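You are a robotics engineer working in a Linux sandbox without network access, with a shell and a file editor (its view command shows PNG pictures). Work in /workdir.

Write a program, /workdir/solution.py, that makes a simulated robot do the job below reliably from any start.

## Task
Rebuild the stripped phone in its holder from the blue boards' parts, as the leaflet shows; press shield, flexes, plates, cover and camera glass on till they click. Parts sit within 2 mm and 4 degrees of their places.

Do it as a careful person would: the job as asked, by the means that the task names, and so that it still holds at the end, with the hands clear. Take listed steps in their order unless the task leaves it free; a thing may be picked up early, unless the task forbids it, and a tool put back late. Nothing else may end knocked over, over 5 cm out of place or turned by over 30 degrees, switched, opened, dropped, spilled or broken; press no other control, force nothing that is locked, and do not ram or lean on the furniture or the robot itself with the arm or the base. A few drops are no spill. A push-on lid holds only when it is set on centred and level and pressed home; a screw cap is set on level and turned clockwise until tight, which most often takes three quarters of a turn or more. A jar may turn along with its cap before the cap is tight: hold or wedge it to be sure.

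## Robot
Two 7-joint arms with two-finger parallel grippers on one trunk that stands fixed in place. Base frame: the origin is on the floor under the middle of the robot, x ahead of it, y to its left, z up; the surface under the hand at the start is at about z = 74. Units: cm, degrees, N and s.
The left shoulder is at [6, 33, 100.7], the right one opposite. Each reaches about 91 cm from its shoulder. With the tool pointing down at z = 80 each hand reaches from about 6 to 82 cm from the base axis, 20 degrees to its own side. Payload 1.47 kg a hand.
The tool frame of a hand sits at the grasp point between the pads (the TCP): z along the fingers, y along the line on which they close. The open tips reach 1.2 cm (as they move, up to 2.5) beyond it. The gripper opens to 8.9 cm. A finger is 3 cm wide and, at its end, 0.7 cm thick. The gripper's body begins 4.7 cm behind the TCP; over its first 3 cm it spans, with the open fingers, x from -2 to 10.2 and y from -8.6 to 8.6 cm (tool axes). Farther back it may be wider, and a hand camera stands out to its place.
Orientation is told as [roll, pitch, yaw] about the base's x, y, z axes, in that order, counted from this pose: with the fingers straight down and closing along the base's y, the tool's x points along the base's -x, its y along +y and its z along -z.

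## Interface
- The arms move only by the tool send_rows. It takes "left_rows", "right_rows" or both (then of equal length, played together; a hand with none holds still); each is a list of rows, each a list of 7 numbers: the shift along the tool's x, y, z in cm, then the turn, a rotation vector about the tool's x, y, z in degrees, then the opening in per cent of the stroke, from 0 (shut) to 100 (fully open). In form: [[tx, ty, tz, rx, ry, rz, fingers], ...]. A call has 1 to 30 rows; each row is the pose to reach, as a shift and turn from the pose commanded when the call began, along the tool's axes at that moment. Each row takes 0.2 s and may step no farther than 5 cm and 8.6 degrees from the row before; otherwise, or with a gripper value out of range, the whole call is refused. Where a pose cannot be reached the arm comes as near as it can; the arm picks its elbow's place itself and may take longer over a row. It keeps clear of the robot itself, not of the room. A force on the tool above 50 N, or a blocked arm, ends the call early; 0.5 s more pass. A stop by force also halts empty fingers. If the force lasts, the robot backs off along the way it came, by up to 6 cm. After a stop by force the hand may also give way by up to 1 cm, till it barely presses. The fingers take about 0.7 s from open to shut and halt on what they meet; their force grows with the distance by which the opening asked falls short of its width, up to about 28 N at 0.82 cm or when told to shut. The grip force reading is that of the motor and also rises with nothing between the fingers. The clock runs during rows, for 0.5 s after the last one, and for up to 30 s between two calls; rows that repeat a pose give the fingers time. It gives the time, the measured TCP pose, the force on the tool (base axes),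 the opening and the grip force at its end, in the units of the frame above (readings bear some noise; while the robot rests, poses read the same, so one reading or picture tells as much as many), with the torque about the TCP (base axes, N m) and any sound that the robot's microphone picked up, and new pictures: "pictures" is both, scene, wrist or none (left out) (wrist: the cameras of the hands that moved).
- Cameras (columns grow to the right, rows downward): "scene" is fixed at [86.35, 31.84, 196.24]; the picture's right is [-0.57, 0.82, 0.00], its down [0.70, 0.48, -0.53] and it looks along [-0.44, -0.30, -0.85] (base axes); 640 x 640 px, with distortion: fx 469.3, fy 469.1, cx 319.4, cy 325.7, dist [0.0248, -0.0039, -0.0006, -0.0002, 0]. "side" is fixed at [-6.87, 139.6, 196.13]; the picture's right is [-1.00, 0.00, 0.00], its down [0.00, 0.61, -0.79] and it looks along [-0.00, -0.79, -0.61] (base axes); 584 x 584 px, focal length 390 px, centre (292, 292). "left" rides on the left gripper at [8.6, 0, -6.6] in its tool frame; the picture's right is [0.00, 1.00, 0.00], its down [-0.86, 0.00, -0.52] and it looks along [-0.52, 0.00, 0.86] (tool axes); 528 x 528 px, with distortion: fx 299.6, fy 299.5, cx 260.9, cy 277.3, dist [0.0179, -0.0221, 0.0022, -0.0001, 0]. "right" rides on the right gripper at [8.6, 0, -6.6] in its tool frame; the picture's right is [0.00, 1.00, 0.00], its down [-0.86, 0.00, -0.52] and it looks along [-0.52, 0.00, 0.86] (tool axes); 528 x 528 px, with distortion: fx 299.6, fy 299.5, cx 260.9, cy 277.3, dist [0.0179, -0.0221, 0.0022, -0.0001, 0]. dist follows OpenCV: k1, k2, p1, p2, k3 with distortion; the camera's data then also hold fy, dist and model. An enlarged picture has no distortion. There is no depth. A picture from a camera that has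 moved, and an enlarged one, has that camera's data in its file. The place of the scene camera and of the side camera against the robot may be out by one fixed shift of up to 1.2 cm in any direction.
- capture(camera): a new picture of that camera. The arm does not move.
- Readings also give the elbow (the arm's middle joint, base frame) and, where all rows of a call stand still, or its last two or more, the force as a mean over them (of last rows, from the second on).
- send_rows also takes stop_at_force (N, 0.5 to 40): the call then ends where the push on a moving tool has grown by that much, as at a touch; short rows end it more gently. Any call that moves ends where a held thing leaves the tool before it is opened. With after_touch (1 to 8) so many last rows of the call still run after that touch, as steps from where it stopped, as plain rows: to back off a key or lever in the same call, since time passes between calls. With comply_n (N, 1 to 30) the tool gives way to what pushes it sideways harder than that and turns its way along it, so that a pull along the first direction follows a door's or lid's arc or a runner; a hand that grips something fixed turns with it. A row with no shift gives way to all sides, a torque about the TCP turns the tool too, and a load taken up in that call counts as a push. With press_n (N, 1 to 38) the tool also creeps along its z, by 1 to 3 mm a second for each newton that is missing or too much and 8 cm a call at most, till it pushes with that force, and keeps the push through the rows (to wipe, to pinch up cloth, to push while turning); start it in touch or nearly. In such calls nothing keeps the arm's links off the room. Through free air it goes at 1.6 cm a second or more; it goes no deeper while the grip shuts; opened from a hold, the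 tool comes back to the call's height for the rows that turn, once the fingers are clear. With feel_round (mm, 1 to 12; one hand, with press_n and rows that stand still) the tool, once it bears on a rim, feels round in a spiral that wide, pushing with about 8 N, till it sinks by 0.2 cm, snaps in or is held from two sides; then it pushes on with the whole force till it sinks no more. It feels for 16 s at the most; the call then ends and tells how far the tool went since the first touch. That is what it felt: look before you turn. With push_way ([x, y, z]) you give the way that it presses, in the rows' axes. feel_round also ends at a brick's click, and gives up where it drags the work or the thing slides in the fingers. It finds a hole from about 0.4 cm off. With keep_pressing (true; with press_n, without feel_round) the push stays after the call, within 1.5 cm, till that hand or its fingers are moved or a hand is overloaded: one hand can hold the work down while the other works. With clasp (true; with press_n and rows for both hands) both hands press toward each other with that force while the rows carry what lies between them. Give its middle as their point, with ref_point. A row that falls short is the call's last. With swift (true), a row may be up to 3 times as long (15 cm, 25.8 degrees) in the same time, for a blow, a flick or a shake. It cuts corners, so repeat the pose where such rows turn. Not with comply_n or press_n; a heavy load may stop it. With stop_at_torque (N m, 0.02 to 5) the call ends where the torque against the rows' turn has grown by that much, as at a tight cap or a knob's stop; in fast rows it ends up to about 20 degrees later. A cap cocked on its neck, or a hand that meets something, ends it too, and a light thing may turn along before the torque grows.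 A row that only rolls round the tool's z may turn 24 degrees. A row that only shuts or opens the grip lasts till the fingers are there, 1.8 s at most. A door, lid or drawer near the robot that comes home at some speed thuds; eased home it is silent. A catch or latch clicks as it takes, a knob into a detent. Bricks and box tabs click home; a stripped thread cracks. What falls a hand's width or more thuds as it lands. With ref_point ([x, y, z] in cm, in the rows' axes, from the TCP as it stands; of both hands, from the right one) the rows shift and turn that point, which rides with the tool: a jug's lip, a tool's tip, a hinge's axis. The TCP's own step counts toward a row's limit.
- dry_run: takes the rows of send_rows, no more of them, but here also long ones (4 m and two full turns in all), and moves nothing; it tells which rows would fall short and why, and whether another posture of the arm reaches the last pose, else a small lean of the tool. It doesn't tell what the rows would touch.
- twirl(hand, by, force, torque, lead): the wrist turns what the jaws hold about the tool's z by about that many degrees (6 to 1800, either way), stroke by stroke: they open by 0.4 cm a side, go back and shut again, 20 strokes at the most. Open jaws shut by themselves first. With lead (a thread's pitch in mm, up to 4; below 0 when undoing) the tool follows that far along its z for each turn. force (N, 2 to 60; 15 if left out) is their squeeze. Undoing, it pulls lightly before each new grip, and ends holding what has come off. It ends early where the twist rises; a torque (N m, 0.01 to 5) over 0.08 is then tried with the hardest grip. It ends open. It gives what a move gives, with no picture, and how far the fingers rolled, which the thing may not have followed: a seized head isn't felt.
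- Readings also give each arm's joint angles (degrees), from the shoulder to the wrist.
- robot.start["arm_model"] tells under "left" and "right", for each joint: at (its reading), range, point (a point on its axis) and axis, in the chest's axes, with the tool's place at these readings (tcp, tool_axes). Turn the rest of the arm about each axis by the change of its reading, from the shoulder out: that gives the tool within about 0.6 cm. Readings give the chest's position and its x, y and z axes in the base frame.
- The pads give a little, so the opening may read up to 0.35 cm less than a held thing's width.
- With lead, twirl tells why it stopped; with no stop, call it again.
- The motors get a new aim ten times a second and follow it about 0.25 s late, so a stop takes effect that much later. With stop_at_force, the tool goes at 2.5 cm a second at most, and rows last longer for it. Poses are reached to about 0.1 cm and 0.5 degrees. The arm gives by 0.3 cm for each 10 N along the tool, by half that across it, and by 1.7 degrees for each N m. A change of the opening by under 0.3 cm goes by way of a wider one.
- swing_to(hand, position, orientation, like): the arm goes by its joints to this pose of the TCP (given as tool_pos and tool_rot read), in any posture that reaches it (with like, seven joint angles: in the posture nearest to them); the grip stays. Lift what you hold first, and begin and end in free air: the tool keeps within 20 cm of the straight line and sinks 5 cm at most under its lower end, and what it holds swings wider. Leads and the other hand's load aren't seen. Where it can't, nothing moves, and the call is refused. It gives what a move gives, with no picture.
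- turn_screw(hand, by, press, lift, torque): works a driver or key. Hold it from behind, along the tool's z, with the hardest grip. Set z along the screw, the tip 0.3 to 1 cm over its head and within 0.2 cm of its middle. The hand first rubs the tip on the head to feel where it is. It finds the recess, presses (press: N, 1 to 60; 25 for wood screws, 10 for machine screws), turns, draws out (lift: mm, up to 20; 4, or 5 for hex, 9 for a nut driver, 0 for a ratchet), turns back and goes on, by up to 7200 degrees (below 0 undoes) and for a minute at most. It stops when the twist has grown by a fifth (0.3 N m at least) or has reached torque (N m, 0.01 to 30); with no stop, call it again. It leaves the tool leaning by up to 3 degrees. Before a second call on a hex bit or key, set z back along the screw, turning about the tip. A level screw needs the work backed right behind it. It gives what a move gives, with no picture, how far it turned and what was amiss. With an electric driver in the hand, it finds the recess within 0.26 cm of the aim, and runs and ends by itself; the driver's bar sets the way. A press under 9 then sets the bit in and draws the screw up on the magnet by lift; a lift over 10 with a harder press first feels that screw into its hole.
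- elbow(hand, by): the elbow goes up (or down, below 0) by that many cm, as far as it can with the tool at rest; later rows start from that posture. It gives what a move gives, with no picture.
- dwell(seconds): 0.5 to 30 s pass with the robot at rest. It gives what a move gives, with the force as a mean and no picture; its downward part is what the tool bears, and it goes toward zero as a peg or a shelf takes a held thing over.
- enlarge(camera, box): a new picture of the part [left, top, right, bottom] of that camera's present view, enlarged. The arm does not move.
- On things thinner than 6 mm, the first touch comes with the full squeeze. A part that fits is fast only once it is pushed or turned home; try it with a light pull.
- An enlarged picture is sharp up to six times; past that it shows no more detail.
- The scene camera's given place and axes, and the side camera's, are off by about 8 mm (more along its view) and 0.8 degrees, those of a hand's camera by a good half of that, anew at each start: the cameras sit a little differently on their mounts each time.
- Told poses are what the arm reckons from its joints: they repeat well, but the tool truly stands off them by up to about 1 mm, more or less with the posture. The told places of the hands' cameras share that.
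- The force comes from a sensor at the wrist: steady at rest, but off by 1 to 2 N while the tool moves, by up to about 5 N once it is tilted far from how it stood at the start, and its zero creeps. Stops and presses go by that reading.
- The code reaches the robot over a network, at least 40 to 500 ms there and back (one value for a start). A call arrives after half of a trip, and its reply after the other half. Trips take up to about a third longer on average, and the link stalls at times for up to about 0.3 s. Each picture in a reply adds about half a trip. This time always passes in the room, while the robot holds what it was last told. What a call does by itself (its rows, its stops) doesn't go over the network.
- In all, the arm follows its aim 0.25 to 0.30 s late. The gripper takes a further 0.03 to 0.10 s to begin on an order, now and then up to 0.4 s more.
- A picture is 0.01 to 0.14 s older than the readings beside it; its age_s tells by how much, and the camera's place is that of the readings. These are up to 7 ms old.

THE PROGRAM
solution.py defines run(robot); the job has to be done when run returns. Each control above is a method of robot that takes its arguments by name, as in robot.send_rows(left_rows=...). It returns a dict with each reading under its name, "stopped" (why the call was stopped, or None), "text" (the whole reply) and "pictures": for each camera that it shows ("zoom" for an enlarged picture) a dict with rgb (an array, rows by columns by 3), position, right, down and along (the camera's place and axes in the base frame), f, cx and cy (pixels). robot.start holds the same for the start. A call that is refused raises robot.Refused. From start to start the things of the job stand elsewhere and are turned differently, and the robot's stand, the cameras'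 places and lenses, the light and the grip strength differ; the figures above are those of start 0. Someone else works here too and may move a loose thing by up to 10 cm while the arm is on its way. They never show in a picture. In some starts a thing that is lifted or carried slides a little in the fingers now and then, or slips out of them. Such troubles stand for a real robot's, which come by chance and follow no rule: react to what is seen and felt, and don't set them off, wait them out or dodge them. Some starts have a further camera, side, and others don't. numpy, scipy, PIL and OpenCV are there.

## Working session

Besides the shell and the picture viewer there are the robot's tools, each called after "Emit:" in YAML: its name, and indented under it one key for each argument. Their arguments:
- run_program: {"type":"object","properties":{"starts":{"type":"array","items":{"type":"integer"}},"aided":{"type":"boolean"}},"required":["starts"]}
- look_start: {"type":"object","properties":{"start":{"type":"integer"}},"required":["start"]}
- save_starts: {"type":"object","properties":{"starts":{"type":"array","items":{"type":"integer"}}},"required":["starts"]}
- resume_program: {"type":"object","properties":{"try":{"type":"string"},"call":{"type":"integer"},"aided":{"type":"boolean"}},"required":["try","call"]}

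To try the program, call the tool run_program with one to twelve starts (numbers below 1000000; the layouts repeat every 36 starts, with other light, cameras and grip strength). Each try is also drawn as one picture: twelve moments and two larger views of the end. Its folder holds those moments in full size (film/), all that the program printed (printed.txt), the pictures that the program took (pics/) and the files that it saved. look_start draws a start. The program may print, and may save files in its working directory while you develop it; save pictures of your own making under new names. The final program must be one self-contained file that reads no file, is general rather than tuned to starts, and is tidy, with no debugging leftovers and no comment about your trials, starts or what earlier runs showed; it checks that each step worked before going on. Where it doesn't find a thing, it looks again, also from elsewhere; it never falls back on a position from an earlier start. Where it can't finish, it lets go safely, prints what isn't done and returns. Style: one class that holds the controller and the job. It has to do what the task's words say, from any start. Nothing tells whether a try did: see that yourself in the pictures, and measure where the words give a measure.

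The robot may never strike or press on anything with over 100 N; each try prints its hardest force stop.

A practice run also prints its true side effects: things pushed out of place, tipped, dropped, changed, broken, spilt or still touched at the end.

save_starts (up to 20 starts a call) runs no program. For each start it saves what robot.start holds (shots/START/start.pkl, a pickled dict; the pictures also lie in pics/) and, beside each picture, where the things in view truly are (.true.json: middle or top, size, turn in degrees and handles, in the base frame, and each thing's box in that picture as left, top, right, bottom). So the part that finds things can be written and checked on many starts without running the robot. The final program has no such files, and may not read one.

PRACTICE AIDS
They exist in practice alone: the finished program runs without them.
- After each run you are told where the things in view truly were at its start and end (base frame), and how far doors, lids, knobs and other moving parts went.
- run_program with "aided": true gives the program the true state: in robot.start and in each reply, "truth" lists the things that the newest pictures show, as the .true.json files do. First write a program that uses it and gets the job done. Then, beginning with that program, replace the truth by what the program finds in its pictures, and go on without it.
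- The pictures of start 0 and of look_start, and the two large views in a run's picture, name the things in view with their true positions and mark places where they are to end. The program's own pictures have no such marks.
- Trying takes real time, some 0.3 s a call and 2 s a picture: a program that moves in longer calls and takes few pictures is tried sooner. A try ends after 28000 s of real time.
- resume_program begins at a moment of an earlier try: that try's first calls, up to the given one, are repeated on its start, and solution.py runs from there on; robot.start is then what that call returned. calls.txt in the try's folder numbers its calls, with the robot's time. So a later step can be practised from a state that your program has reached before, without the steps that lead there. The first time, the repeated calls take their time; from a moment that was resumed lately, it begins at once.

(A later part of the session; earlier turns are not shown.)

```bash
cd /workdir && sed -n 420,860p core.py
```

```text
        if not seen:
            return guess, 0.0
        slopes = np.vstack([view.slopes[:, axes] for view in seen])
        travel = abs(slopes).max(0) * reach[axes]
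        counts = np.ceil(travel / 0.8).clip(1, 12).astype(int)
        steps = reach[axes] / counts
        grid = np.stack(np.meshgrid(*[np.arange(-n, n + 1) * s for n, s in zip(counts, steps)])).reshape(len(axes), -1)
        span = int(travel.sum()) + 2
        strength = np.vstack([contrast(view, span) for view in seen])
        strength = maximum_filter1d(strength / (strength + 0.03), 2 * int((travel / counts).max()) + 1, axis=1)
        cells = np.rint(2 * (slopes @ grid + span)).astype(int)
        change = np.zeros(6)
        change[axes] = grid[:, np.take_along_axis(strength, cells, 1).sum(0).argmax()]
        pose = pose @ frame(*change)
        reach[axes] = np.minimum(3 * steps, reach[axes])

    offsets = np.arange(-24, 25) / 2
    for band in (3, 2.5, 2, 2):
        seen = views()
        if not seen:
            return guess, 0.0
        slopes = np.vstack([view.slopes for view in seen])
        grain = np.clip(BEVEL * abs(slopes[:, :2]).max(), 1, 3)
        slopes, span = slopes[:, free], band * grain
        strength = np.vstack([contrast(view, 12) for view in seen])
        crests = (strength >= np.roll(strength, 1, 1)) & (strength > np.roll(strength, -1, 1)) & (abs(offsets) <= span)
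        best = (crests * strength * np.exp(-(offsets / span) ** 2)).argmax(1).clip(1, 47)
        before, peak, after = (strength[np.arange(len(best)), best + k] for k in (-1, 0, 1))
        gaps = offsets[best] + 0.25 * (before - after) / (before - 2 * peak + after - 1e-9)
        found = (abs(gaps) <= span + 0.5) & (peak > max(0.008, 3 * np.percentile(strength, 30)))
        gaps = np.where(found, gaps, 0)
        drift = between(guess, pose)[free]
        step = np.zeros(len(free))
        for _ in range(6):
            weights = found * peak / (peak + 0.03) / (1 + ((gaps - slopes @ step) / grain) ** 2)
            weights *= 150 * len(seen) / len(gaps) / grain ** 2
            step = np.linalg.solve(slopes.T * weights @ slopes + np.diag(spread[free] ** -2),
                                   slopes.T * weights @ gaps - drift / spread[free] ** 2)
        change = np.zeros(6)
        change[free] = step
        pose = pose @ frame(*change)
    return pose, float(np.mean(found & (abs(gaps - slopes @ step) < 1.3 * grain)))


def ground_grid(middle, cells, scale):
    ticks = np.arange(-cells, cells + 1) / scale
    return np.dstack(np.meshgrid(ticks, ticks, [0.0])) + middle


def shadow(points, eye, middle):
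    """Where points appear from an eye on the level plane through middle, counted from middle."""
    return (eye + (points - eye) * (middle[2] - eye[2]) / (points[..., 2:] - eye[2]) - middle)[..., :2]


def top_view(shot, ground, blur):
    """A picture laid on a grid of points, and which of them it shows."""
    pixels = project(shot, ground)
    seen = in_view(shot, pixels) & ~hidden(ground, shot.camera[:3, 3], shot.blocks)
    return sample(cv2.GaussianBlur(shot.image, (0, 0), blur), pixels), seen


def edge_field(shot, ground, scale):
    """Edge strength on a level grid, as complex numbers whose angle is twice the edge normal's."""
    image, seen = top_view(shot, ground, 0.5 * shot.focal[0] / (shot.camera[2, 3] - ground[0, 0, 2]) / scale)
    twice = ((cv2.Sobel(image, -1, 1, 0) + 1j * cv2.Sobel(image, -1, 0, 1)) ** 2).sum(2) / 64
    size = np.sqrt(abs(twice)) + 1e-9
    return (seen * twice / (size * (size + 0.02))).astype(np.complex64)


def peaks(score, width):
    """The cells of a map's local maxima, highest first."""
    return sorted(map(tuple, np.argwhere(score == maximum_filter(score, width))), key=lambda cell: -score[cell])


def search(shot, edges, middle, span, yaws, scale):
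    """Level poses within span of middle at which an edge model matches, best first."""
    radius = int(np.linalg.norm(edges[:, :2], axis=1).max() * scale) + 4
    ground = ground_grid(middle, int(span * scale) + radius, scale)
    field, inner, scores = edge_field(shot, ground, scale), np.s_[radius:-radius, radius:-radius], []
    for yaw in yaws:
        turned = moved(frame(rz=yaw), edges)
        cells = np.rint(turned[:, :2] * scale).astype(int) + radius
        kernel = np.zeros((2 * radius + 1,) * 2, np.complex64)
        np.add.at(kernel, (cells[:, 1], cells[:, 0]), (turned[:, 3] + 1j * turned[:, 4]) ** 2 / len(edges))
        scores.append(sum(cv2.filter2D(f(field).copy(), -1, f(kernel).copy(), borderType=cv2.BORDER_CONSTANT)
                          for f in (np.real, np.imag))[inner])
    turn = np.argmax(scores, 0)
    return [frame(*ground[inner][cell], rz=yaws[turn[cell]]) for cell in peaks(np.max(scores, 0), scale + 1)[:4]]


def changes(before, after, part):
    """Spots of a part's size at which two pictures from one place differ, strongest first."""
    eye, size = after.camera[:3, 3], np.sqrt(np.prod(part.shapes[0][2:4]))
    middle = np.array([eye[0] + 13, eye[1], TABLE + FLOOR_HEIGHT])
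    ground = ground_grid(middle, 280, 10)
    (old, seen), (new, still) = (top_view(shot, ground, 0.8) for shot in (before, after))
    old *= np.median((new / (old + 1e-3))[seen & still], axis=0)
    change = np.linalg.norm(np.maximum(new - cv2.dilate(old, None), cv2.erode(old, None) - new).clip(0), axis=2)
    change = cv2.GaussianBlur(change / (change + 0.05) * (seen & still), (0, 0), 3 * size)

    def toward(points):
        return sample(change, 10 * shadow(points, eye, middle)[None] + 280)[0]

    return [Record(place=ground[cell], eye=eye, strength=change[cell], toward=toward)
            for cell in peaks(change, int(15 * size)) if change[cell] > 0.25]


def attitudes(part, step):
    """The ways in which a part may lie, but for those that look alike."""
    turns, spins = [], np.arange(0, max(symmetry(part.shapes), 90), step)
    for tilt in range(0, 181, 15):
        if part.size < 3 or abs(tilt - 90) > 40:
            ways = np.linspace(0, 2 * np.pi, max(4 * round(6 * np.sin(np.radians(tilt))), 1), endpoint=False)
            turns += [frame(rx=tilt * np.cos(way), ry=tilt * np.sin(way)) for way in ways]
    return [turn @ spin for spin in (frame(rz=angle) for angle in spins) for turn in turns]


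def tumble(shots, part, spot, step):
    """Poses of a part's middle near a spot, in any attitude, at which its edges match; best first."""
    middle, scale = spot.place, np.clip(18 / part.size, 4, 14)
    span, radius = int(0.6 * part.size * scale), int(part.size * scale) + 2
    reach = span + int(2 * scale)
    depths = np.linspace(-1.6, 1.6, int(scale) + 3)[:, None] * (spot.eye - middle) / (spot.eye - middle)[2]
    places = (ground_grid(middle, span, scale)[:, :, None] + depths).reshape(-1, 3)
    ground, prior = ground_grid(middle, reach + radius, scale), 0.5 + spot.toward(places) / spot.strength

    def cells(points, eye, limit):
        return tuple(np.rint(shadow(points, eye, middle) * scale).astype(int).clip(-limit, limit).T[::-1] + limit)

    views = [(shot.camera[:3, 3], sliding_window_view(edge_field(shot, ground, scale), (2 * reach + 1,) * 2),
              cells(places, shot.camera[:3, 3], reach)) for shot in shots]
    found = []
    for turn in attitudes(part, step):
        edges, score = moved(frame(*middle) @ turn, part.solid), 0
        for eye, windows, shifts in views:
            seen = facing(edges, eye)
            along = (shadow(seen[:, :3] + 0.01 * seen[:, 6:9], eye, middle) - shadow(seen[:, :3], eye, middle)) @ [1, 1j]
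            weights = -100 * along.conj() ** 2 / abs(along)
            match = np.tensordot(weights.astype(np.complex64), windows[cells(seen[:, :3], eye, radius)], 1)
            score += (match.real[shifts] - 0.15 * len(seen)) * prior
        score[places[:, 2] + edges[:, 2].min() - middle[2] < TABLE - 0.6] = -np.inf
        found.append((score.max(), frame(*places[score.argmax()]) @ turn))
    return [pose for _, pose in sorted(found, key=lambda entry: -entry[0])]


def squared(pose):
    """The nearest pose with one of its axes upright."""
    axis = max(np.r_[pose[:3, :3].T, -pose[:3, :3].T], key=lambda way: way[2])
    turn = Rotation.align_vectors([[0, 0, 1]], [axis])[0].as_rotvec(degrees=True)
    return pose @ frame(0, 0, 0, *turn @ pose[:3, :3])


def recognise(shots, part, spot):
    """Fits a part to pictures of a spot, however it lies; returns (pose of its middle, quality), likeliest first."""
    step, guesses, results = np.clip(16 / part.size, 3, 10), [], []
    for pose in tumble(shots, part, spot, step)[:400]:
        if len(guesses) < 12 and all(np.linalg.norm(between(pose, other) / np.repeat([0.4, 20], 3)) > 1 for other in guesses):
            guesses.append(pose)
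    loose = (0.3, 0.3, 0.3, 10, 10, 10)
    for pose in guesses:
        for reach in ((0.15 + 0.03 * part.size,) * 3 + (0, 0, 0), (0, 0, 0, 10, 10, step)):
            pose, _ = fit(shots, part.solid, pose, reach, loose)
        for turn in (frame(), frame(rx=180), frame(ry=180), frame(rz=180)):
            flat = squared(pose @ turn)
            for guess, spread, favour in ((pose @ turn, loose, 1), (flat, (0.3, 0.3, 0.3, *10 * abs(flat[2, :3])), 1.2)):
                result, quality = fit(shots, part.solid, guess, np.zeros(6), np.round(spread, 3))
                count = sum(len(sight(shot, part.solid, result, ()).pixels) for shot in shots)
                favour *= 0.5 + spot.toward(result[None, :3, 3])[0] / spot.strength
                results.append(((quality - 0.55) * count * favour, result, quality))
    return [result[1:] for result in sorted(results, key=lambda result: -result[0])]


class PhoneBuilder:
    """Moves the arms, measures with the hand cameras and does the job."""

    def __init__(self, robot):
        self.robot = robot
        self.reading = robot.start
        usual = dict(pocket=False, clicks=False, eager=False, rings=(), hollow=(), ends=None, traps=(), twist=0,
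                     drift=0, pinch=0.3, sure=0.75)
        self.parts = {name: Record(name=name, **{**usual, **entry}) for name, entry in PARTS.items()}
        for part in self.parts.values():
            part.size, part.top, part.grip = max(part.shapes[0][2:4]), part.shapes[0][6], frame(*part.grip)
            part.tried, part.checks = [], 0
            part.edges = ring_outline(part.rings, part.top) if part.rings else outline(part.shapes)
            part.solid, part.middle = solid_outline(part), frame(z=np.mean(part.shapes[0][5:]))
        self.aim = {hand: self.tool(hand) for hand in SIDE}
        self.opening = dict.fromkeys(SIDE, STROKE)
        self.mount = {hand: np.linalg.inv(self.tool(hand)) @ self.camera_of(robot.start["pictures"][hand]) for hand in SIDE}
        self.phone = {}
        self.floor = {}
        self.board = {}
        self.overviews = {}
        self.fitted = {"phone": np.eye(4)}
        self.active = None
        self.clicked = False

    # Arms

    def tool(self, hand):
        pose = frame(*self.reading[hand + "_tool_pos"])
        turn = Rotation.from_euler("xyz", self.reading[hand + "_tool_rot"], degrees=True)
        pose[:3, :3] = turn.as_matrix() @ np.diag([-1, 1, -1])
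        return pose

    def gap(self, hand):
        return self.reading[hand + "_finger_gap"]

    def tip(self, hand):
        return self.tool(hand) @ corner(self.gap(hand))

    def load(self, hand):
        return self.reading[hand + "_ft_force"][2]

    def note(self, reply):
        self.reading = reply
        self.clicked |= "snap" in str(reply.get("heard"))

    def move(self, hand, *legs, **options):
        """Runs legs of (tool pose, opening in cm, cm a row); tells whether the last pose was reached."""
        path, here = [], self.aim[hand]
        for target, opening, pace in legs:
            way = between(here, target)
            steps = np.linalg.norm(way.reshape(2, 3), axis=1) / [pace, np.clip(4 * pace, 2, 8)]
            count = max(1, int(np.ceil(steps.max() - 1e-6)))
            path += [(here @ frame(*(way * k / count)), opening) for k in range(1, count + 1)]
            here = target
        for first in range(0, len(path), 30):
            chunk = path[first:first + 30]
            rows = [[*between(self.aim[hand], pose).tolist(), float(np.clip(100 * opening / STROKE, 0, 100))]
                    for pose, opening in chunk]
            self.note(self.robot.send_rows(**{hand + "_rows": rows}, **options))
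            self.aim[hand], self.opening[hand] = chunk[-1]
            if self.reading["stopped"] or "out of reach" in self.reading["text"]:
                self.aim[hand] = self.tool(hand)
                return False
        return True

    def posture(self, hand, target, way):
        """Joint angles for a tool pose, with the elbow up and the wrist turned little; way: the sign of its bend, or 0."""
        model = self.robot.start["arm_model"][hand]
        chest, tool = frame(*self.reading["chest position"]), frame(*model["tcp"])
        chest[:3, :3], tool[:3, :3] = np.transpose(self.reading["chest axes"]), np.transpose(model["tool_axes"])

        def error(angles):
            pose = chest
            for point, axis, turn in zip(np.array(model["point"]), np.array(model["axis"]), angles - model["at"]):
                pose = pose @ frame(*point, *(axis * turn)) @ frame(*-point)
            wishes = np.array([0.02 * angles[1], 0.04 * (angles[2] - SWIVEL[hand]), 0.01 * angles[4]])
            return np.r_[between(pose @ tool, target), wishes]

        limits = np.array(model["range"], float)
        if way:
            limits[5, int(way < 0)] = 0
        answers = [least_squares(error, [20, 30, SWIVEL[hand], 110, twist, bend, -twist], bounds=limits.T, max_nfev=60)
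                   for twist in (60, -60) for bend in (30, -30) if bend * way >= 0]
        return min(answers, key=lambda answer: answer.cost).x.tolist()

    def strain(self, hand, pads):
        """By how much a pose of the pads overstretches the arm or nears the wall."""
        wrist = tool_for(pads, 1) @ frame(z=-HAND_LENGTH)
        x, y, z = apply(np.linalg.inv(wrist), np.add(self.reading["chest position"], SHOULDER[hand]))
        stretch = np.hypot(np.hypot(x, y) - WRIST_OFFSET, z)
        return max(stretch - ARM_REACH, WALL - wrist[1, 3], 0)

    def at_ease(self, hand, pose, height=None):
        """The same place without tilt, turned as much like the pose as the arm follows with ease."""
        yaws = np.clip(heading_of(pose), -EASY_TURN, EASY_TURN) * np.array([1, 0.5, 0]) - 90
        return min((frame(*level(pose, height)[:3, 3], rz=yaw) for yaw in yaws), key=lambda pads: self.strain(hand, pads))

    def swing(self, hand, target, like):
        """Goes to a tool pose by the joints; tells whether the robot could."""
        turn = Rotation.from_matrix(target[:3, :3] @ np.diag([-1, 1, -1])).as_euler("xyz", degrees=True)
        try:
            self.note(self.robot.swing_to(hand=hand, position=target[:3, 3].tolist(), orientation=turn.tolist(), like=list(like)))
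        except self.robot.Refused:
            return False
        self.aim[hand] = self.tool(hand) if self.reading["stopped"] else target
        return not self.reading["stopped"]

    def lift(self, hand, height, opening=None, pace=0.6):
        self.move(hand, (frame(z=height) @ self.aim[hand], self.opening[hand] if opening is None else opening, pace))

    def travel(self, hand, target, opening):
        """Goes over to a tool pose by way of the greater height; the last swing sheds what the rows have strayed."""
        here = self.aim[hand]
        rise = target[2, 3] - here[2, 3]
        legs = [(target, opening, PACE)]
        if rise > 0.2:
            legs = [(frame(z=rise) @ here, self.opening[hand], 2), *legs]
        elif rise < -0.5:
            legs = [(frame(z=-rise) @ target, opening, PACE), (target, opening, min(2.5, -rise / 2))]
        if not self.move(hand, *legs):
            return False
        self.swing(hand, target, self.reading[hand + "_joint angles"])
        return True

    def cross(self, hand, target, way=0):
        """Goes high over a tool pose by the joints, which sets the elbow afresh; a steep hand's wrist bends upward."""
        way = 1 if is_steep(target) else way
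        if self.tip(hand)[2, 3] < TABLE + 10:
            self.lift(hand, TABLE + 11 - self.tip(hand)[2, 3], pace=3)
        return self.swing(hand, frame(z=max(TABLE + 13 - target[2, 3], 0)) @ target, self.posture(hand, target, way))

    def reach(self, hand, target, opening):
        """Goes to a tool pose: straight if it is near and the rows get there, else from above."""
        distance, turn = np.linalg.norm(between(self.aim[hand], target).reshape(2, 3), axis=1)
        if distance < 10 and turn < 40 and not is_steep(target) and self.travel(hand, target, opening):
            return True
        self.cross(hand, target)
        return self.travel(hand, target, opening)

    def touch(self, hand, expected, leeway):
        """Lowers the fingers gently on a surface about expected high; returns its height or None."""
        opening, tip = self.opening[hand], self.aim[hand] @ corner(self.gap(hand))
        near, beyond = (tool_for(level(tip, expected + d), self.gap(hand)) for d in (leeway, -leeway))
        if self.move(hand, (near, opening, 0.5), (beyond, opening, 0.1), stop_at_force=2):
            return None
        return self.tip(hand)[2, 3]

    def push(self, hand):
        """Presses straight down from a touch, harder while nothing has clicked, then lifts off."""
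        for force in (6, 14):
            here = self.aim[hand]
            self.move(hand, *[(here, self.opening[hand], 1)] * 7, press_n=force, push_way=(-here[2, :3]).tolist(), comply_n=2)
            self.aim[hand] = self.tool(hand)
            if self.clicked:
                break
        self.lift(hand, 1.4)
        self.aim[hand] = self.tool(hand)

    def park(self, hand):
        rest = tool_for(frame(54, 30 * SIDE[hand], TABLE + 16, rz=-90), self.opening[hand], 31)
        if not self.cross(hand, rest):
            self.travel(hand, rest, self.opening[hand])

    def let_go(self, hand):
        """Lowers what the fingers may hold until it touches, and opens them."""
        if self.gap(hand) > 0.2 and self.reading[hand + "_gripper_force"] > 2.5:
            down = frame(z=TABLE + 0.2 - self.tip(hand)[2, 3]) @ self.aim[hand]
            self.move(hand, (down, self.opening[hand], 0.5), stop_at_force=2)
            self.lift(hand, 0, opening=self.gap(hand) + 0.5)

    def use(self, hand):
        """Takes the other hand out of the way."""
        if self.active not in (None, hand):
            self.park(self.active)
        self.active = hand

    # Cameras

    @staticmethod
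    def camera_of(picture):
        pose = frame(*picture["position"])
        pose[:3, :3] = Rotation.from_matrix(np.stack([picture[k] for k in ("right", "down", "along")], 1)).as_matrix()
        return pose

    def shot(self, hand, picture):
        tool, gap = self.tool(hand), self.gap(hand)
        length = finger_length(gap)
        blocks = [(tool @ frame(0, side * (gap / 2 + y), length - z), np.array(half)) for side in (-1, 1)
                  for y, z, half in ((0.34, 2.95, (1.58, 0.39, 3.0)), (0.9, 3.5, (0.95, 0.5, 3.0)), (0.9, 6.5, (1.9, 1.9, 2.3)))]
        return Record(image=np.sqrt(picture["rgb"].astype(np.float32) / 255), tool=tool, blocks=blocks,
                      camera=tool @ self.mount[hand], dist=picture.get("dist", np.zeros(5)),
                      focal=np.array([picture["f"], picture.get("fy", picture["f"])]),
                      centre=np.array([picture["cx"], picture["cy"]]))

    def capture(self, hand):
        return self.shot(hand, self.robot.capture(camera=hand)["pictures"][hand])

    def look(self, hand, point, size):
        """An enlarged picture that shows a square of this size around a point."""
        lens = self.robot.start["pictures"][hand]
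        x, y, z = apply(np.linalg.inv(self.tool(hand) @ self.mount[hand]), point)
        width = lens["rgb"].shape[0]
        side = int(np.clip(max(size, 8) * lens["f"] / z, width / 6, width))
        left, top = (int(np.clip(c + lens["f"] * t / z - side / 2, 0, width - side)) for c, t in ((lens["cx"], x), (lens["cy"], y)))
        reply = self.robot.enlarge(camera=hand, box=[left, top, left + side, top + side])
        return self.shot(hand, reply["pictures"]["zoom"])

    def overview(self, hand):
        """A picture of a hand's board and the phone, always from the same place."""
        self.use(hand)
        board, phone = self.board[hand][:3, 3], self.phone[hand][:3, 3]
        place = frame(max(board[0] - 20, phone[0] - 26), (board[1] + phone[1]) / 2, TABLE + 24, rz=-90)
        self.cross(hand, tool_for(place, 0, 31))
        self.lift(hand, 0, opening=0)
        return self.capture(hand)

    def calibrate(self, hand):
        """Finds how the camera sits on its mount from the fingers' outline."""
        shot = self.look(hand, apply(self.tool(hand), [0, 0, 1.2]), self.gap(hand) + 4)
        shot.blocks = []
        edges = moved(np.linalg.inv(self.mount[hand]), finger_outline(self.gap(hand)))
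        pose, quality = fit([shot], edges, shot.camera, (1, 1, 1, 0, 0, 0), (0.5, 0.5, 0.5, 0.1, 0.1, 0.4))
        self.mount[hand] = self.mount[hand] @ np.linalg.inv(pose) @ shot.camera
        return quality > 0.6

    def board_outline(self, hand):
        edges = [outline([BOARDS[hand]], spacing=0.4)]
        edges += [moved(frame(*part.home, PEDESTAL), outline(part.shapes[:1], spacing=0.4))
                  for part in self.parts.values() if part.hand == hand]
        return np.vstack(edges)

    def phone_outline(self):
        """The edges of the phone as far as it is built, and the boxes that hide some of them."""
        pockets = [(*part.seat[1:3], part.shapes[0][2] + POCKET_PLAY, part.shapes[0][3] + POCKET_PLAY, 0.1, 0, RIB_HEIGHT)
                   for part in self.parts.values() if part.pocket and part.name not in self.fitted]
        edges = np.vstack([outline([BEZEL], walls=True, sign=1), outline([HOLDER], spacing=0.4)]
                          + [outline([pocket], inward=True, walls=True, sign=1) for pocket in pockets])
        length, breadth = RIM[2:4]
        walls = [(s * (length / 2 + 0.1), 0, 0.2, breadth, 0, 0, RIM[6]) for s in (-1, 1)]
        walls += [(0, s * (breadth / 2 + 0.1), length, 0.2, 0, 0, RIM[6]) for s in (-1, 1)]
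        boxes = [block(np.eye(4), wall) for wall in walls]
        boxes += [block(pose, self.parts[name].shapes[0], 0.04) for name, pose in self.fitted.items() if name != "phone"]
        return edges, boxes

    def measure_phone(self, hand, blocks=(), near=True):
        """Where the phone appears from the arm's present posture; near: it was measured closely before."""
        edges, boxes = self.phone_outline()
        guess = self.phone[hand]
        boxes = [*((guess @ pose, half) for pose, half in boxes), *blocks]
        shots, results = [self.look(hand, guess[:3, 3], 17)], [(guess, 0.45)]
        if not near:
            results.append(fit(shots, edges, guess, (0.4, 0.4, 0, 0, 0, 1.6), (0.5, 0.5, 0.3, 0.5, 0.5, 2), boxes))
        else:
            results.append(fit(shots, edges, guess, (0.15, 0.15, 0, 0, 0, 0.6), (0.1, 0.1, 0.05, 0.1, 0.1, 0.2), boxes))
        if results[1][1] < 0.75:
            pose, quality = fit(shots, edges, guess, (0.5, 0.5, 0.5, 0, 0, 0), (0.3, 0.3, 0.3, 0.1, 0.1, 0.5), boxes)
            results.append((pose, quality - 0.08))
        return max(results, key=lambda result: result[1])[0]

    # The job

    def survey(self, hand):
        """Calibrates a hand's camera and finds its board and the phone, from another place if need be."""
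        yaws = np.arange(-136, -43, 2)
        for x, y, height in ((60, 18, 21), (64, 14, 27), (56, 24, 27), (64, 22, 16)):
            if not self.cross(hand, tool_for(frame(x, y * SIDE[hand], TABLE + height, rz=-90), 5, 31)):
                continue
            self.move(hand, (self.aim[hand], 6, 1))
```

```bash
cd /workdir && sed -n 860,1300p core.py
```

```text
            self.move(hand, (self.aim[hand], 6, 1))
            if not self.calibrate(hand):
                continue
            shot = self.capture(hand)
            for found, edges, middle, span, lies, scale in (
                    (self.board, self.board_outline(hand), (68, 18 * SIDE[hand], TABLE + PEDESTAL), 36, BOARD_THICKNESS, 4),
                    (self.phone, self.phone_outline()[0], (72, 5, TABLE + FLOOR_HEIGHT), 25, FLOOR_HEIGHT, 6)):
                pose = search(shot, edges, middle, span, yaws, scale)[0]
                pose, quality = fit([shot], edges, level(pose, TABLE + lies), (0.5, 0.5, 0, 0, 0, 2), (1, 1, 0, 0, 0, 3))
                if quality > 0.65:
                    found[hand] = pose
            if hand in self.board and hand in self.phone:
                return
        raise RuntimeError(f"the {hand} hand's camera does not find its board and the phone")

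    def sound(self, hand, place):
        """The height at which the fingertips meet a surface that is seen at this place."""
        for _ in range(3):
            self.reach(hand, tool_for(level(place) @ frame(z=1.6), 1), 1)
            height = self.touch(hand, place[2, 3], 0.4)
            self.lift(hand, 2, pace=1)
            if height is not None and abs(height - place[2, 3]) < 0.25:
                return height
        raise RuntimeError(f"the {hand} hand does not feel a surface where it is seen")

    def study(self, hand):
        """Takes the heights of a hand's board and of the phone's floor by touch, and measures the phone."""
        self.use(hand)
        self.board[hand][2, 3] = self.sound(hand, self.board[hand] @ frame(0, -9 if hand == "right" else -8))
        for part in self.parts.values():
            if part.hand == hand:
                part.pose = part.pedestal = self.board[hand] @ frame(*part.home, PEDESTAL)
        self.reach(hand, tool_for(level(self.phone[hand]) @ frame(0.8, -0.3, 1.6), 1), 1)
        self.phone[hand] = self.measure_phone(hand, near=False)
        middle = self.phone[hand] @ frame(0.8, -0.3)
        self.floor[hand] = self.sound(hand, middle) - middle[2, 3]
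        self.overviews[hand] = [self.overview(hand)]

    def seat_of(self, part):
        """The part's place in the phone's frame."""
        return self.fitted[part.seat[0]] @ frame(*part.seat[1:])

    def goal(self, part, phone):
        """A part's seat in the phone as seen, level and at the height at which the fingers meet it."""
        doubt = np.clip((phone[2, 3] - self.phone[part.hand][2, 3]) / 2, -0.05, 0.05)
        return level(frame(z=self.floor[part.hand] - doubt) @ phone @ self.seat_of(part))

    def near_seat(self, part):
        return np.linalg.norm((part.pose - self.goal(part, self.phone[part.hand]))[:3, 3]) < 1.1 and tilt_of(part.pose) < 30

    def table(self, hand):
        return self.board[hand][2, 3] - BOARD_THICKNESS

    def obstacles(self, part):
        """Boxes round all that stands on the table but this part."""
        phone = self.phone[part.hand]
        boxes = [block(phone, shape) for shape in (HOLDER, BEZEL, *TABS)]
        boxes += [block(self.board[hand], BOARDS[hand]) for hand in SIDE]
        boxes += [(phone @ pose, half) for pose, half in self.phone_outline()[1]]
        for other in self.parts.values():
            boxes.append(block(other.pedestal, (0, 0, *0.75 * np.array(other.shapes[0][2:4]), 0, 0, 0)))
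            if other.name != part.name and other.name not in self.fitted:
                boxes += [block(other.pose, shape) for shape in other.shapes]
        return boxes

    def buried(self, part, pose):
        """Whether a pose puts a part inside what is known to stand there."""
        return headroom((pose @ part.middle)[None, :3, 3], self.table(part.hand), self.obstacles(part)) < -0.25 - 0.02 * part.size

    def holds(self, part):
        return abs(self.gap(part.hand) - part.width) < 0.2 and self.reading[part.hand + "_gripper_force"] > 2.5

    def view(self, part, pose):
        return self.look(part.hand, pose[:3, 3], part.size + 2.5)

    def measure(self, part, place, reach, spread):
        """Measures a part that should lie at a place, or else near it; returns its pose and the fit's quality."""
        shots, step = [self.view(part, place)], np.clip(12 / part.size, 1, 8)
        pose, quality = fit(shots, part.edges, place, reach, spread)
        if quality < 0.8:
            yaws = yaw_of(place) + np.arange(-30, 30, step)
            found = search(shots[0], part.edges, place[:3, 3] + [0, 0, part.top], 1.5, yaws, 20)
            tilt = np.linalg.inv(level(place, 0)) @ place
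            other, better = max((fit(shots, part.edges, level(match, 0) @ tilt, (0.15, 0.15, 0, 0, 0, step),
                                     (0.3, 0.3, 0.1, 0, 0, step)) for match in found), key=lambda result: result[1])
            if better > quality + 0.08:
                return other, better
        return pose, quality

    def approach(self, part, place):
        """Brings the open fingers over a place and measures the part there; returns how well it is seen, or 0."""
        for _ in range(2):
            over = self.at_ease(part.hand, place @ part.grip, max(place[2, 3], TABLE + 1.2) + 1.6)
            if not self.reach(part.hand, tool_for(over, part.width), min(part.width + 0.7, STROKE)):
                return 0
            pose, quality = self.measure(part, place, (0.5, 0.5, 0, 0, 0, 2), (1, 1, 0, 0, 0, 1))
            if quality < 0.66 or self.buried(part, pose):
                return 0
            shift, place = between(place, pose), pose
            if np.linalg.norm(shift[:2]) < 0.7 and abs(shift[5]) < 4:
                break
        part.pose = place
        return quality

    def confirm(self, part, place):
        """Checks by sight and touch that a part lies at a place, and leaves the open fingers over it."""
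        quality = self.approach(part, place)
        if not quality or tilt_of(part.pose) > 6 or part.clicks and self.near_seat(part):
            return quality > part.sure
        proud = self.feel(part, part.spots[0] if part.pocket else (0, 0, part.top))
        self.lift(part.hand, 1.3)
        if proud is None:
            return False
        height = part.pose[2, 3] + proud
        quality = self.approach(part, frame(z=proud) @ part.pose)
        misfit = height - part.pose[2, 3]
        part.pose = frame(z=misfit) @ part.pose
        return quality > part.sure - 0.06 and abs(misfit) < 0.2

    def examine(self, part, spot):
        """Looks at a spot from three sides; tells whether the part lies there, and notes how."""
        shots = []
        for back, side in ((6, -5), (13, 0), (6, 5)):
            x, y = spot.place[:2] + [-back - 0.3 * part.size, side]
            self.reach(part.hand, tool_for(frame(x, y, TABLE + 6 + 0.6 * part.size, rz=-90), 0, 31), 0)
            shots.append(self.look(part.hand, spot.place, 1.6 * part.size + 4))
        others = [other.pose @ other.middle for other in self.parts.values() if other is not part and other.size < 1.6 * part.size]
        for middle, quality in recognise(shots, part, spot)[:6]:
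            pose = middle @ np.linalg.inv(part.middle)
            taken = any(np.linalg.norm((middle - other)[:3, 3]) < 0.4 for other in others)
            if quality > 0.92 - 0.45 * spot.strength and not taken and not self.buried(part, pose):
                alike = (pose @ frame(rz=spin) for spin in range(0, 360, symmetry(part.shapes)))
                part.pose = max(alike, key=lambda twin: twin[:3, 0] @ part.pedestal[:3, 0] - 2 * abs(twin[2, 0]))
                return self.confirm(part, part.pose) if tilt_of(pose) < 6 or self.near_seat(part) else True
        return False

    def locate(self, part):
        """Finds a part that has gone astray by what has changed on the table: lately, since the start, or on the other side."""
        last, (other_hand,) = part.pose, set(SIDE) - {part.hand}
        explained = [place for other in self.parts.values() if other.name in self.fitted for place in (other.pedestal, other.pose)]
        for hand, earlier in ((part.hand, -1), (part.hand, 0), (other_hand, 0)):
            spots = changes(self.overviews[hand][earlier], self.overview(hand), part)
            self.use(part.hand)
            spots.sort(key=lambda spot: 0.4 * (apart(frame(*spot.place), part.pedestal) < 1) - spot.strength)
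            spots = [spot for spot in spots if earlier or all(apart(frame(*spot.place), place) > 2 for place in explained)]
            if any(self.examine(part, spot) for spot in spots[:4]):
                return
            if earlier and any(self.confirm(part, level(place)) for place in (last, part.pedestal)):
                return
        raise RuntimeError(f"the {part.name} is not found lying where it can be gripped")

    def best_grip(self, part):
        """The pads' frame and width that suit a part where it lies: the usual ones, unless others have more room."""
        _, _, length, breadth, radius, bottom, top = part.shapes[0]
        depth, boxes = part.grip[2, 3], self.obstacles(part)
        shallow = part.pose @ frame(z=max(top - 0.25, bottom + 0.05, depth) - depth)
        grips = [(part.grip, part.width, -0.2 * (tilt_of(part.pose) < 6) - 0.5 * self.near_seat(part))]
        for turn, width, side in ((0, length, breadth), (90, breadth, length), (-90, breadth, length), (180, length, breadth)):
            grips += [(frame(rz=turn) @ frame(0, share * (side - 2 * radius), depth, rx=roll), width, 0.3 * abs(share) + abs(roll) / 400)
                      for share in (0, -0.2, 0.2, -0.4, 0.4) for roll in (0, 20, -20, -40) if width + 0.7 < STROKE]

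        def cost(grip, width, bother):
            pads = shallow @ grip
            room = headroom(apply(pads, hand_points(width)), self.table(part.hand), boxes)
            failures = sum(np.exp(-np.linalg.norm(between(grip, tried) / [1, 1, 1, 30, 30, 30])) for tried in part.tried)
            bother += abs(heading_of(pads)) / 600 + abs(pads[2, 0]) + 2 * self.strain(part.hand, pads) + 0.2 * failures
            bother += 0.5 * is_steep(tool_for(pads, width)) + 2 * max(-0.8 - pads[2, 1], 0)
            return bother - min(3 * room + 0.15, room / 2, 0.1)

        grip, width, _ = min(grips, key=lambda entry: cost(*entry))
        part.tried.append(grip)
        return grip, width

    def free_wrist(self, part):
        """Bends the wrist the other way if the arm, as it stands over a part, could not carry it to its seat."""
        hand, here = part.hand, self.aim[part.hand]
        there = level(self.goal(part, self.phone[hand]), 0) @ np.linalg.inv(level(part.pose, 0)) @ here
        if "short" in self.robot.dry_run(**{hand + "_rows": [[*between(here, there).tolist(), 50]]})["text"]:
            self.cross(hand, here, -self.reading[hand + "_joint angles"][5])
            self.travel(hand, here, self.opening[hand])
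            self.approach(part, part.pose)

    def pick(self, part):
        """Lifts a part from where it was measured; returns its pose in the tool's frame, or None."""
        hand, width = part.hand, part.width
        wide, squeeze = self.opening[hand], width - part.pinch
        grip = tool_for(part.pose @ part.grip, width)
        self.move(hand, (frame(z=1) @ grip, wide, 1))
        for deeper in (0, 0.09, 0.18):
            target = frame(z=-deeper) @ grip
            free = self.move(hand, (frame(z=0.3) @ target, wide, 0.35), (target, wide, 0.15), stop_at_force=3)
            if not free:
                short = self.tip(hand)[2, 3] + 0.02 - (target @ corner(width))[2, 3]
                target = frame(z=max(short, 0)) @ target
            self.move(hand, (target, wide, 1), (target, width + 0.1, 1), (target, squeeze, 1))
            on_pads = self.gap(hand) > width - (0.03 if part.top < 0.2 else 0.06)
            if on_pads or self.clicked or not free or deeper > 0.1 or not self.holds(part):
                break
            self.move(hand, (target, wide, 1))
        if self.clicked or not self.holds(part):
            squeeze = wide
            self.move(hand, (target, wide, 1))
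        held = np.linalg.inv(self.tool(hand)) @ part.pose
        height = max(TABLE + 3 + 0.1 * part.size - part.pose[2, 3], 1 + 0.1 * part.size)
        self.move(hand, (frame(z=0.3) @ target, squeeze, 0.3), (frame(z=height) @ target, squeeze, 0.8))
        return held if self.holds(part) else None

    def regard(self, part, held):
        """Measures how a part sits in the fingers, which centre it; returns its pose in the tool's frame, or None."""
        if not self.holds(part):
            return None
        tool, pads, pivot = self.tool(part.hand), corner(part.width), part.grip
        guess = tool @ pads @ frame(0, *(np.linalg.inv(pads) @ held @ pivot)[1:3, 3])
        length, sag = part.shapes[0][2], 2 if part.width < 0.6 else 0
        pose, quality = fit([self.view(part, tool @ held)], moved(np.linalg.inv(pivot), part.edges), guess,
                            (0, 0.5, 0, 0, 0, 0.3 * length + 2 * part.twist),
                            (0.005 + 0.004 * part.twist, 0.3, 0, sag, sag / 5, 0.06 * length + part.twist))
        return np.linalg.inv(tool) @ (pose if quality > 0.5 else guess) @ np.linalg.inv(pivot)

    def release(self, part, target):
        """Opens the fingers at a tool pose, or just above it if they bear on something there."""
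        hand, squeeze, ajar = part.hand, self.opening[part.hand], part.width + AJAR
        unloaded = self.load(hand)
        self.move(hand, (frame(z=0.4) @ target, squeeze, 0.4), (target, squeeze, 0.2))
        if self.load(hand) > unloaded + 0.9:
            target = frame(z=0.04 + (self.load(hand) - unloaded) / 28) @ target
            self.move(hand, (target, squeeze, 1))
        above = frame(z=1.3) @ target
        self.move(hand, (target, ajar, 1), (target, ajar, 1), (above, ajar, 0.45), (above, min(ajar + 1.8, STROKE), 1))

    def carry(self, part, held, place, height):
        """Carries a part to a height over a place; returns its pose in the tool's frame, or notes where it may have fallen."""
        hand, start = part.hand, part.pose
        part.pose, hover = place, frame(z=height) @ place @ np.linalg.inv(held)
        if not self.travel(hand, hover, self.opening[hand]):
            if not self.holds(part):
                here = level(self.tool(hand) @ held, start[2, 3])
                part.pose = frame(*(start - here)[:3, 3] * min(2 * PACE / (apart(start, here) + 1e-6), 1)) @ here
                return None
            if not (self.cross(hand, hover) and self.travel(hand, hover, self.opening[hand])) and self.holds(part):
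                raise RuntimeError(f"the {hand} hand does not get the {part.name} to its place")
        return self.regard(part, held)

    def place(self, part, held):
        """Carries a part to its seat and lets it go; tells whether it got there."""
        hand, height = part.hand, 1.2 - part.shapes[0][5] - 0.6 * self.seat_of(part)[2, 3]
        held = self.carry(part, held, self.goal(part, self.phone[hand]), height)
        if held is None:
            return False
        phone = self.measure_phone(hand, [block(self.tool(hand) @ held, part.shapes[0], 0.05)])
        drop = max(part.clear - (np.linalg.inv(held) @ corner(part.width))[2, 3], 0.02)
        self.release(part, self.goal(part, phone) @ frame(0, DRAG * part.width + part.drift, drop) @ np.linalg.inv(held))
        return True

    def lay_down(self, loose, spot):
        """Picks a loose part up and lets it go just above the table, at a spot's place and in its attitude."""
        hand, width = loose.hand, loose.width

        def lowered():
            tips = apply(np.linalg.inv(held), [(x, 0, finger_length(width)) for x in (-1.5, 1.5)])
            hull = apply(np.linalg.inv(loose.base) @ loose.middle, loose.solid[:, :3])
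            return frame(z=self.table(hand) + 0.08 - apply(spot, np.vstack([tips, hull]))[:, 2].min()) @ spot

        over = frame(z=max(TABLE + 1.2 - loose.pose[2, 3], 0) + 1.6) @ tool_for(loose.pose @ loose.grip, width)
        if not self.reach(hand, over, width + 0.7):
            return False
        pose, quality = self.measure(loose, loose.pose, (0.4, 0.4, 0, 0, 0, 2), (0.5, 0.5, 0, 0, 0, 1))
        loose.pose = pose if quality > 0.66 else loose.pose
        held = self.pick(loose)
        if held is not None:
            held = self.carry(loose, held, lowered(), 3.5 + 0.1 * loose.size)
        if held is None:
            return False
        self.release(loose, lowered() @ np.linalg.inv(held))
        loose.tried.clear()
        return True

    def set_aside(self, part):
        """Takes a part that lies badly for its usual grip a step toward lying well on the clear table.

        Returns None if it lies well already, and else whether it has been laid down upright.
        """
        hand, loose = part.hand, lying(part)
        clearing, forecourt = (level(self.phone[hand] @ frame(*place), self.table(hand)) for place in (CLEARING, FORECOURT))
        tilt, heading = tilt_of(loose.pose), abs(heading_of(loose.pose))
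        if not loose.upright and apart(loose.pose, clearing) < 4 and tilt < 15 and heading < 30:
            near_end = min(0.5 - loose.shapes[0][3] / 2, 0) * loose.flat
            loose.grip = np.linalg.inv(loose.pose) @ level(loose.pose) @ loose.grip @ frame(y=near_end, rx=STEEP)
            spot = forecourt @ frame(rx=-104) if loose.flat else clearing @ frame(rx=-80)
        else:
            loose.grip, loose.width = self.best_grip(loose)
            if loose.grip is part.grip and tilt < 6 and heading < EASY_TURN:
                return None
            inward = (90 - SIDE[hand] * round(yaw_of(loose.grip))) % 360 - 90
            spot = clearing @ frame(rz=SIDE[hand] * (inward - np.clip(inward, -40, 100)))
        done = self.lay_down(loose, spot)
        part.pose = loose.pose @ np.linalg.inv(loose.base)
        return done and loose.upright

    def inspect(self, part, phone):
        """Measures a part in the phone; returns its pose in its seat's frame, or None."""
        seat, turn = phone @ self.seat_of(part), 1.5 if part.pocket else 5
        pose, quality = self.measure(part, seat @ frame(z=0.1 * part.clicks), (0.3, 0.3, 0, 0, 0, turn),
                                     (0.2, 0.2, 0.006 * part.size, 0, 0, turn))
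        if quality < 0.6:
            return None
        offset = level(np.linalg.inv(seat) @ pose, 0)
        part.pose = self.goal(part, phone) @ offset
        return offset

    def feel(self, part, spot):
        """Sets the shut fingertips on a spot of a part; returns how proud it stands, or None."""
        place = self.at_ease(part.hand, part.pose @ frame(*spot))
        self.reach(part.hand, tool_for(frame(z=1) @ place, 0.1), 0.1)
        height = self.touch(part.hand, place[2, 3] + 0.15, 0.4)
        return None if height is None else height - place[2, 3]

    def slide(self, part, offset, wedge):
        """Draws a part toward its seat under a fingertip.

        wedge: if the way is across the phone, the fingers' slant bears on the part's rear edge instead.
        """
        hand = part.hand
        spot = np.array(max(part.ends or part.spots, key=lambda point: np.linalg.norm(apply(offset, point) - point)))
        way = spot - apply(offset, spot)
        wedge &= abs(way[1]) > abs(way[0])
        if wedge:
            breadth = next(shape[3] for shape in part.shapes if shape[6] == spot[2])
            spot = spot - [0, np.sign(way[1]) * (breadth / 2 + 0.1), 0]
        if self.feel(part, spot) is not None:
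            down = frame(z=-0.1) @ self.aim[hand]
            way = part.pose[:3, :3] @ way * (1 + (0.15 if wedge else 0.08 if part.pocket else 0.02) / np.linalg.norm(way))
            self.move(hand, (down, 0.1, 1), (down, 0.1, 1), *[(frame(*way) @ down, 0.1, 0.1)] * 3)
        self.lift(hand, 1.3)
        self.lift(hand, 0, opening=STROKE)

    def press(self, part):
        """Feels whether a part lies flat, and presses it if it has to click; tells whether it is home."""
        slack = 0.01 * part.checks
        for spot in part.spots:
            proud = self.feel(part, spot)
            if part.clicks and proud is not None and -0.15 < proud < 0.25 + 2 * slack:
                self.push(part.hand)
            else:
                self.lift(part.hand, 1.3)
        if part.clicks or proud is None:
            return part.clicks and self.clicked
        flat = -0.12 - slack < proud < (0.08 if part.pocket else 0.13) + slack
        if flat and part.pocket:
            self.floor[part.hand] += np.clip((proud - 0.025) / 2, -0.04, 0.04)
        return flat

    def settle(self, part):
        """Checks a part that lies under the open fingers at its seat and brings it home; tells whether it is."""
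        for attempt in range(4):
            offset = self.inspect(part, self.measure_phone(part.hand))
            if offset is None:
                if not self.clicked:
                    return False
                offset = np.eye(4)
            if self.clicked or sits(part, offset, 0.01 * attempt):
                if self.press(part):
                    self.fitted[part.name] = self.seat_of(part) @ offset
                    return True
            elif part.eager or apart(offset, np.eye(4)) > 1 or abs(yaw_of(offset)) > (12 if part.pocket else MAX_TURN):
                return False
            part.checks += 1
            self.slide(part, offset, part.pocket and attempt != 2)
        return False

    def fit_part(self, part):
        """Picks, places and checks a part, and fetches it again where it goes astray."""
        self.overviews[part.hand][1:] = [self.overview(part.hand)]
        self.clicked, unchecked = False, self.fitted.pop(part.name, None) is not None
        known = True
        for attempt in range(16):
            if not (known and (self.confirm if attempt else self.approach)(part, part.pose)):
                self.locate(part)
            if not ((unchecked or self.clicked) and self.near_seat(part)):
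                unchecked = True
                known = self.set_aside(part) if attempt or np.linalg.norm(between(part.pedestal, part.pose) / [1, 1, 1, 8, 8, 30]) > 0.7 else None
                if known is not None:
                    continue
                self.free_wrist(part)
                held = self.pick(part)
                if held is None or not self.place(part, held):
                    continue
            part.eager &= attempt < 9
            if self.settle(part):
                return
            unchecked, known = False, attempt % 3 < 2
        raise RuntimeError(f"the {part.name} does not go home")

    def review(self, names):
        """Looks once more at loose parts in the phone, and refits any that has left its place."""
        hand = self.active
        self.reach(hand, tool_for(level(self.phone[hand]) @ frame(0, -6.5, 4), 0), 0)
        phone = self.measure_phone(hand)
        parts = [self.parts[name] for name in names]
        offsets = [self.inspect(Record(**{**vars(part), "hand": hand}), phone) for part in parts]
        for part, offset in zip(parts, offsets):
            if offset is None or not sits(part, offset, 0.04):
                self.fit_part(part)

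    def prepare(self):
        for hand in SIDE:
            self.survey(hand)
        self.active = "left"
        for hand in ("right", "left"):
            self.study(hand)

    def work(self):
        try:
            self.prepare()
            for part in self.parts.values():
                if part.traps:
                    self.review(part.traps)
                self.fit_part(part)
        except (RuntimeError, self.robot.Refused) as trouble:
            print("Stopped:", trouble)
        if self.active:
            self.let_go(self.active)
            self.park(self.active)
        missing = [name for name in self.parts if name not in self.fitted]
        print("Not fitted: " + ", ".join(missing) if missing else "The phone is rebuilt.")


def run(robot):
    PhoneBuilder(robot).work()
```

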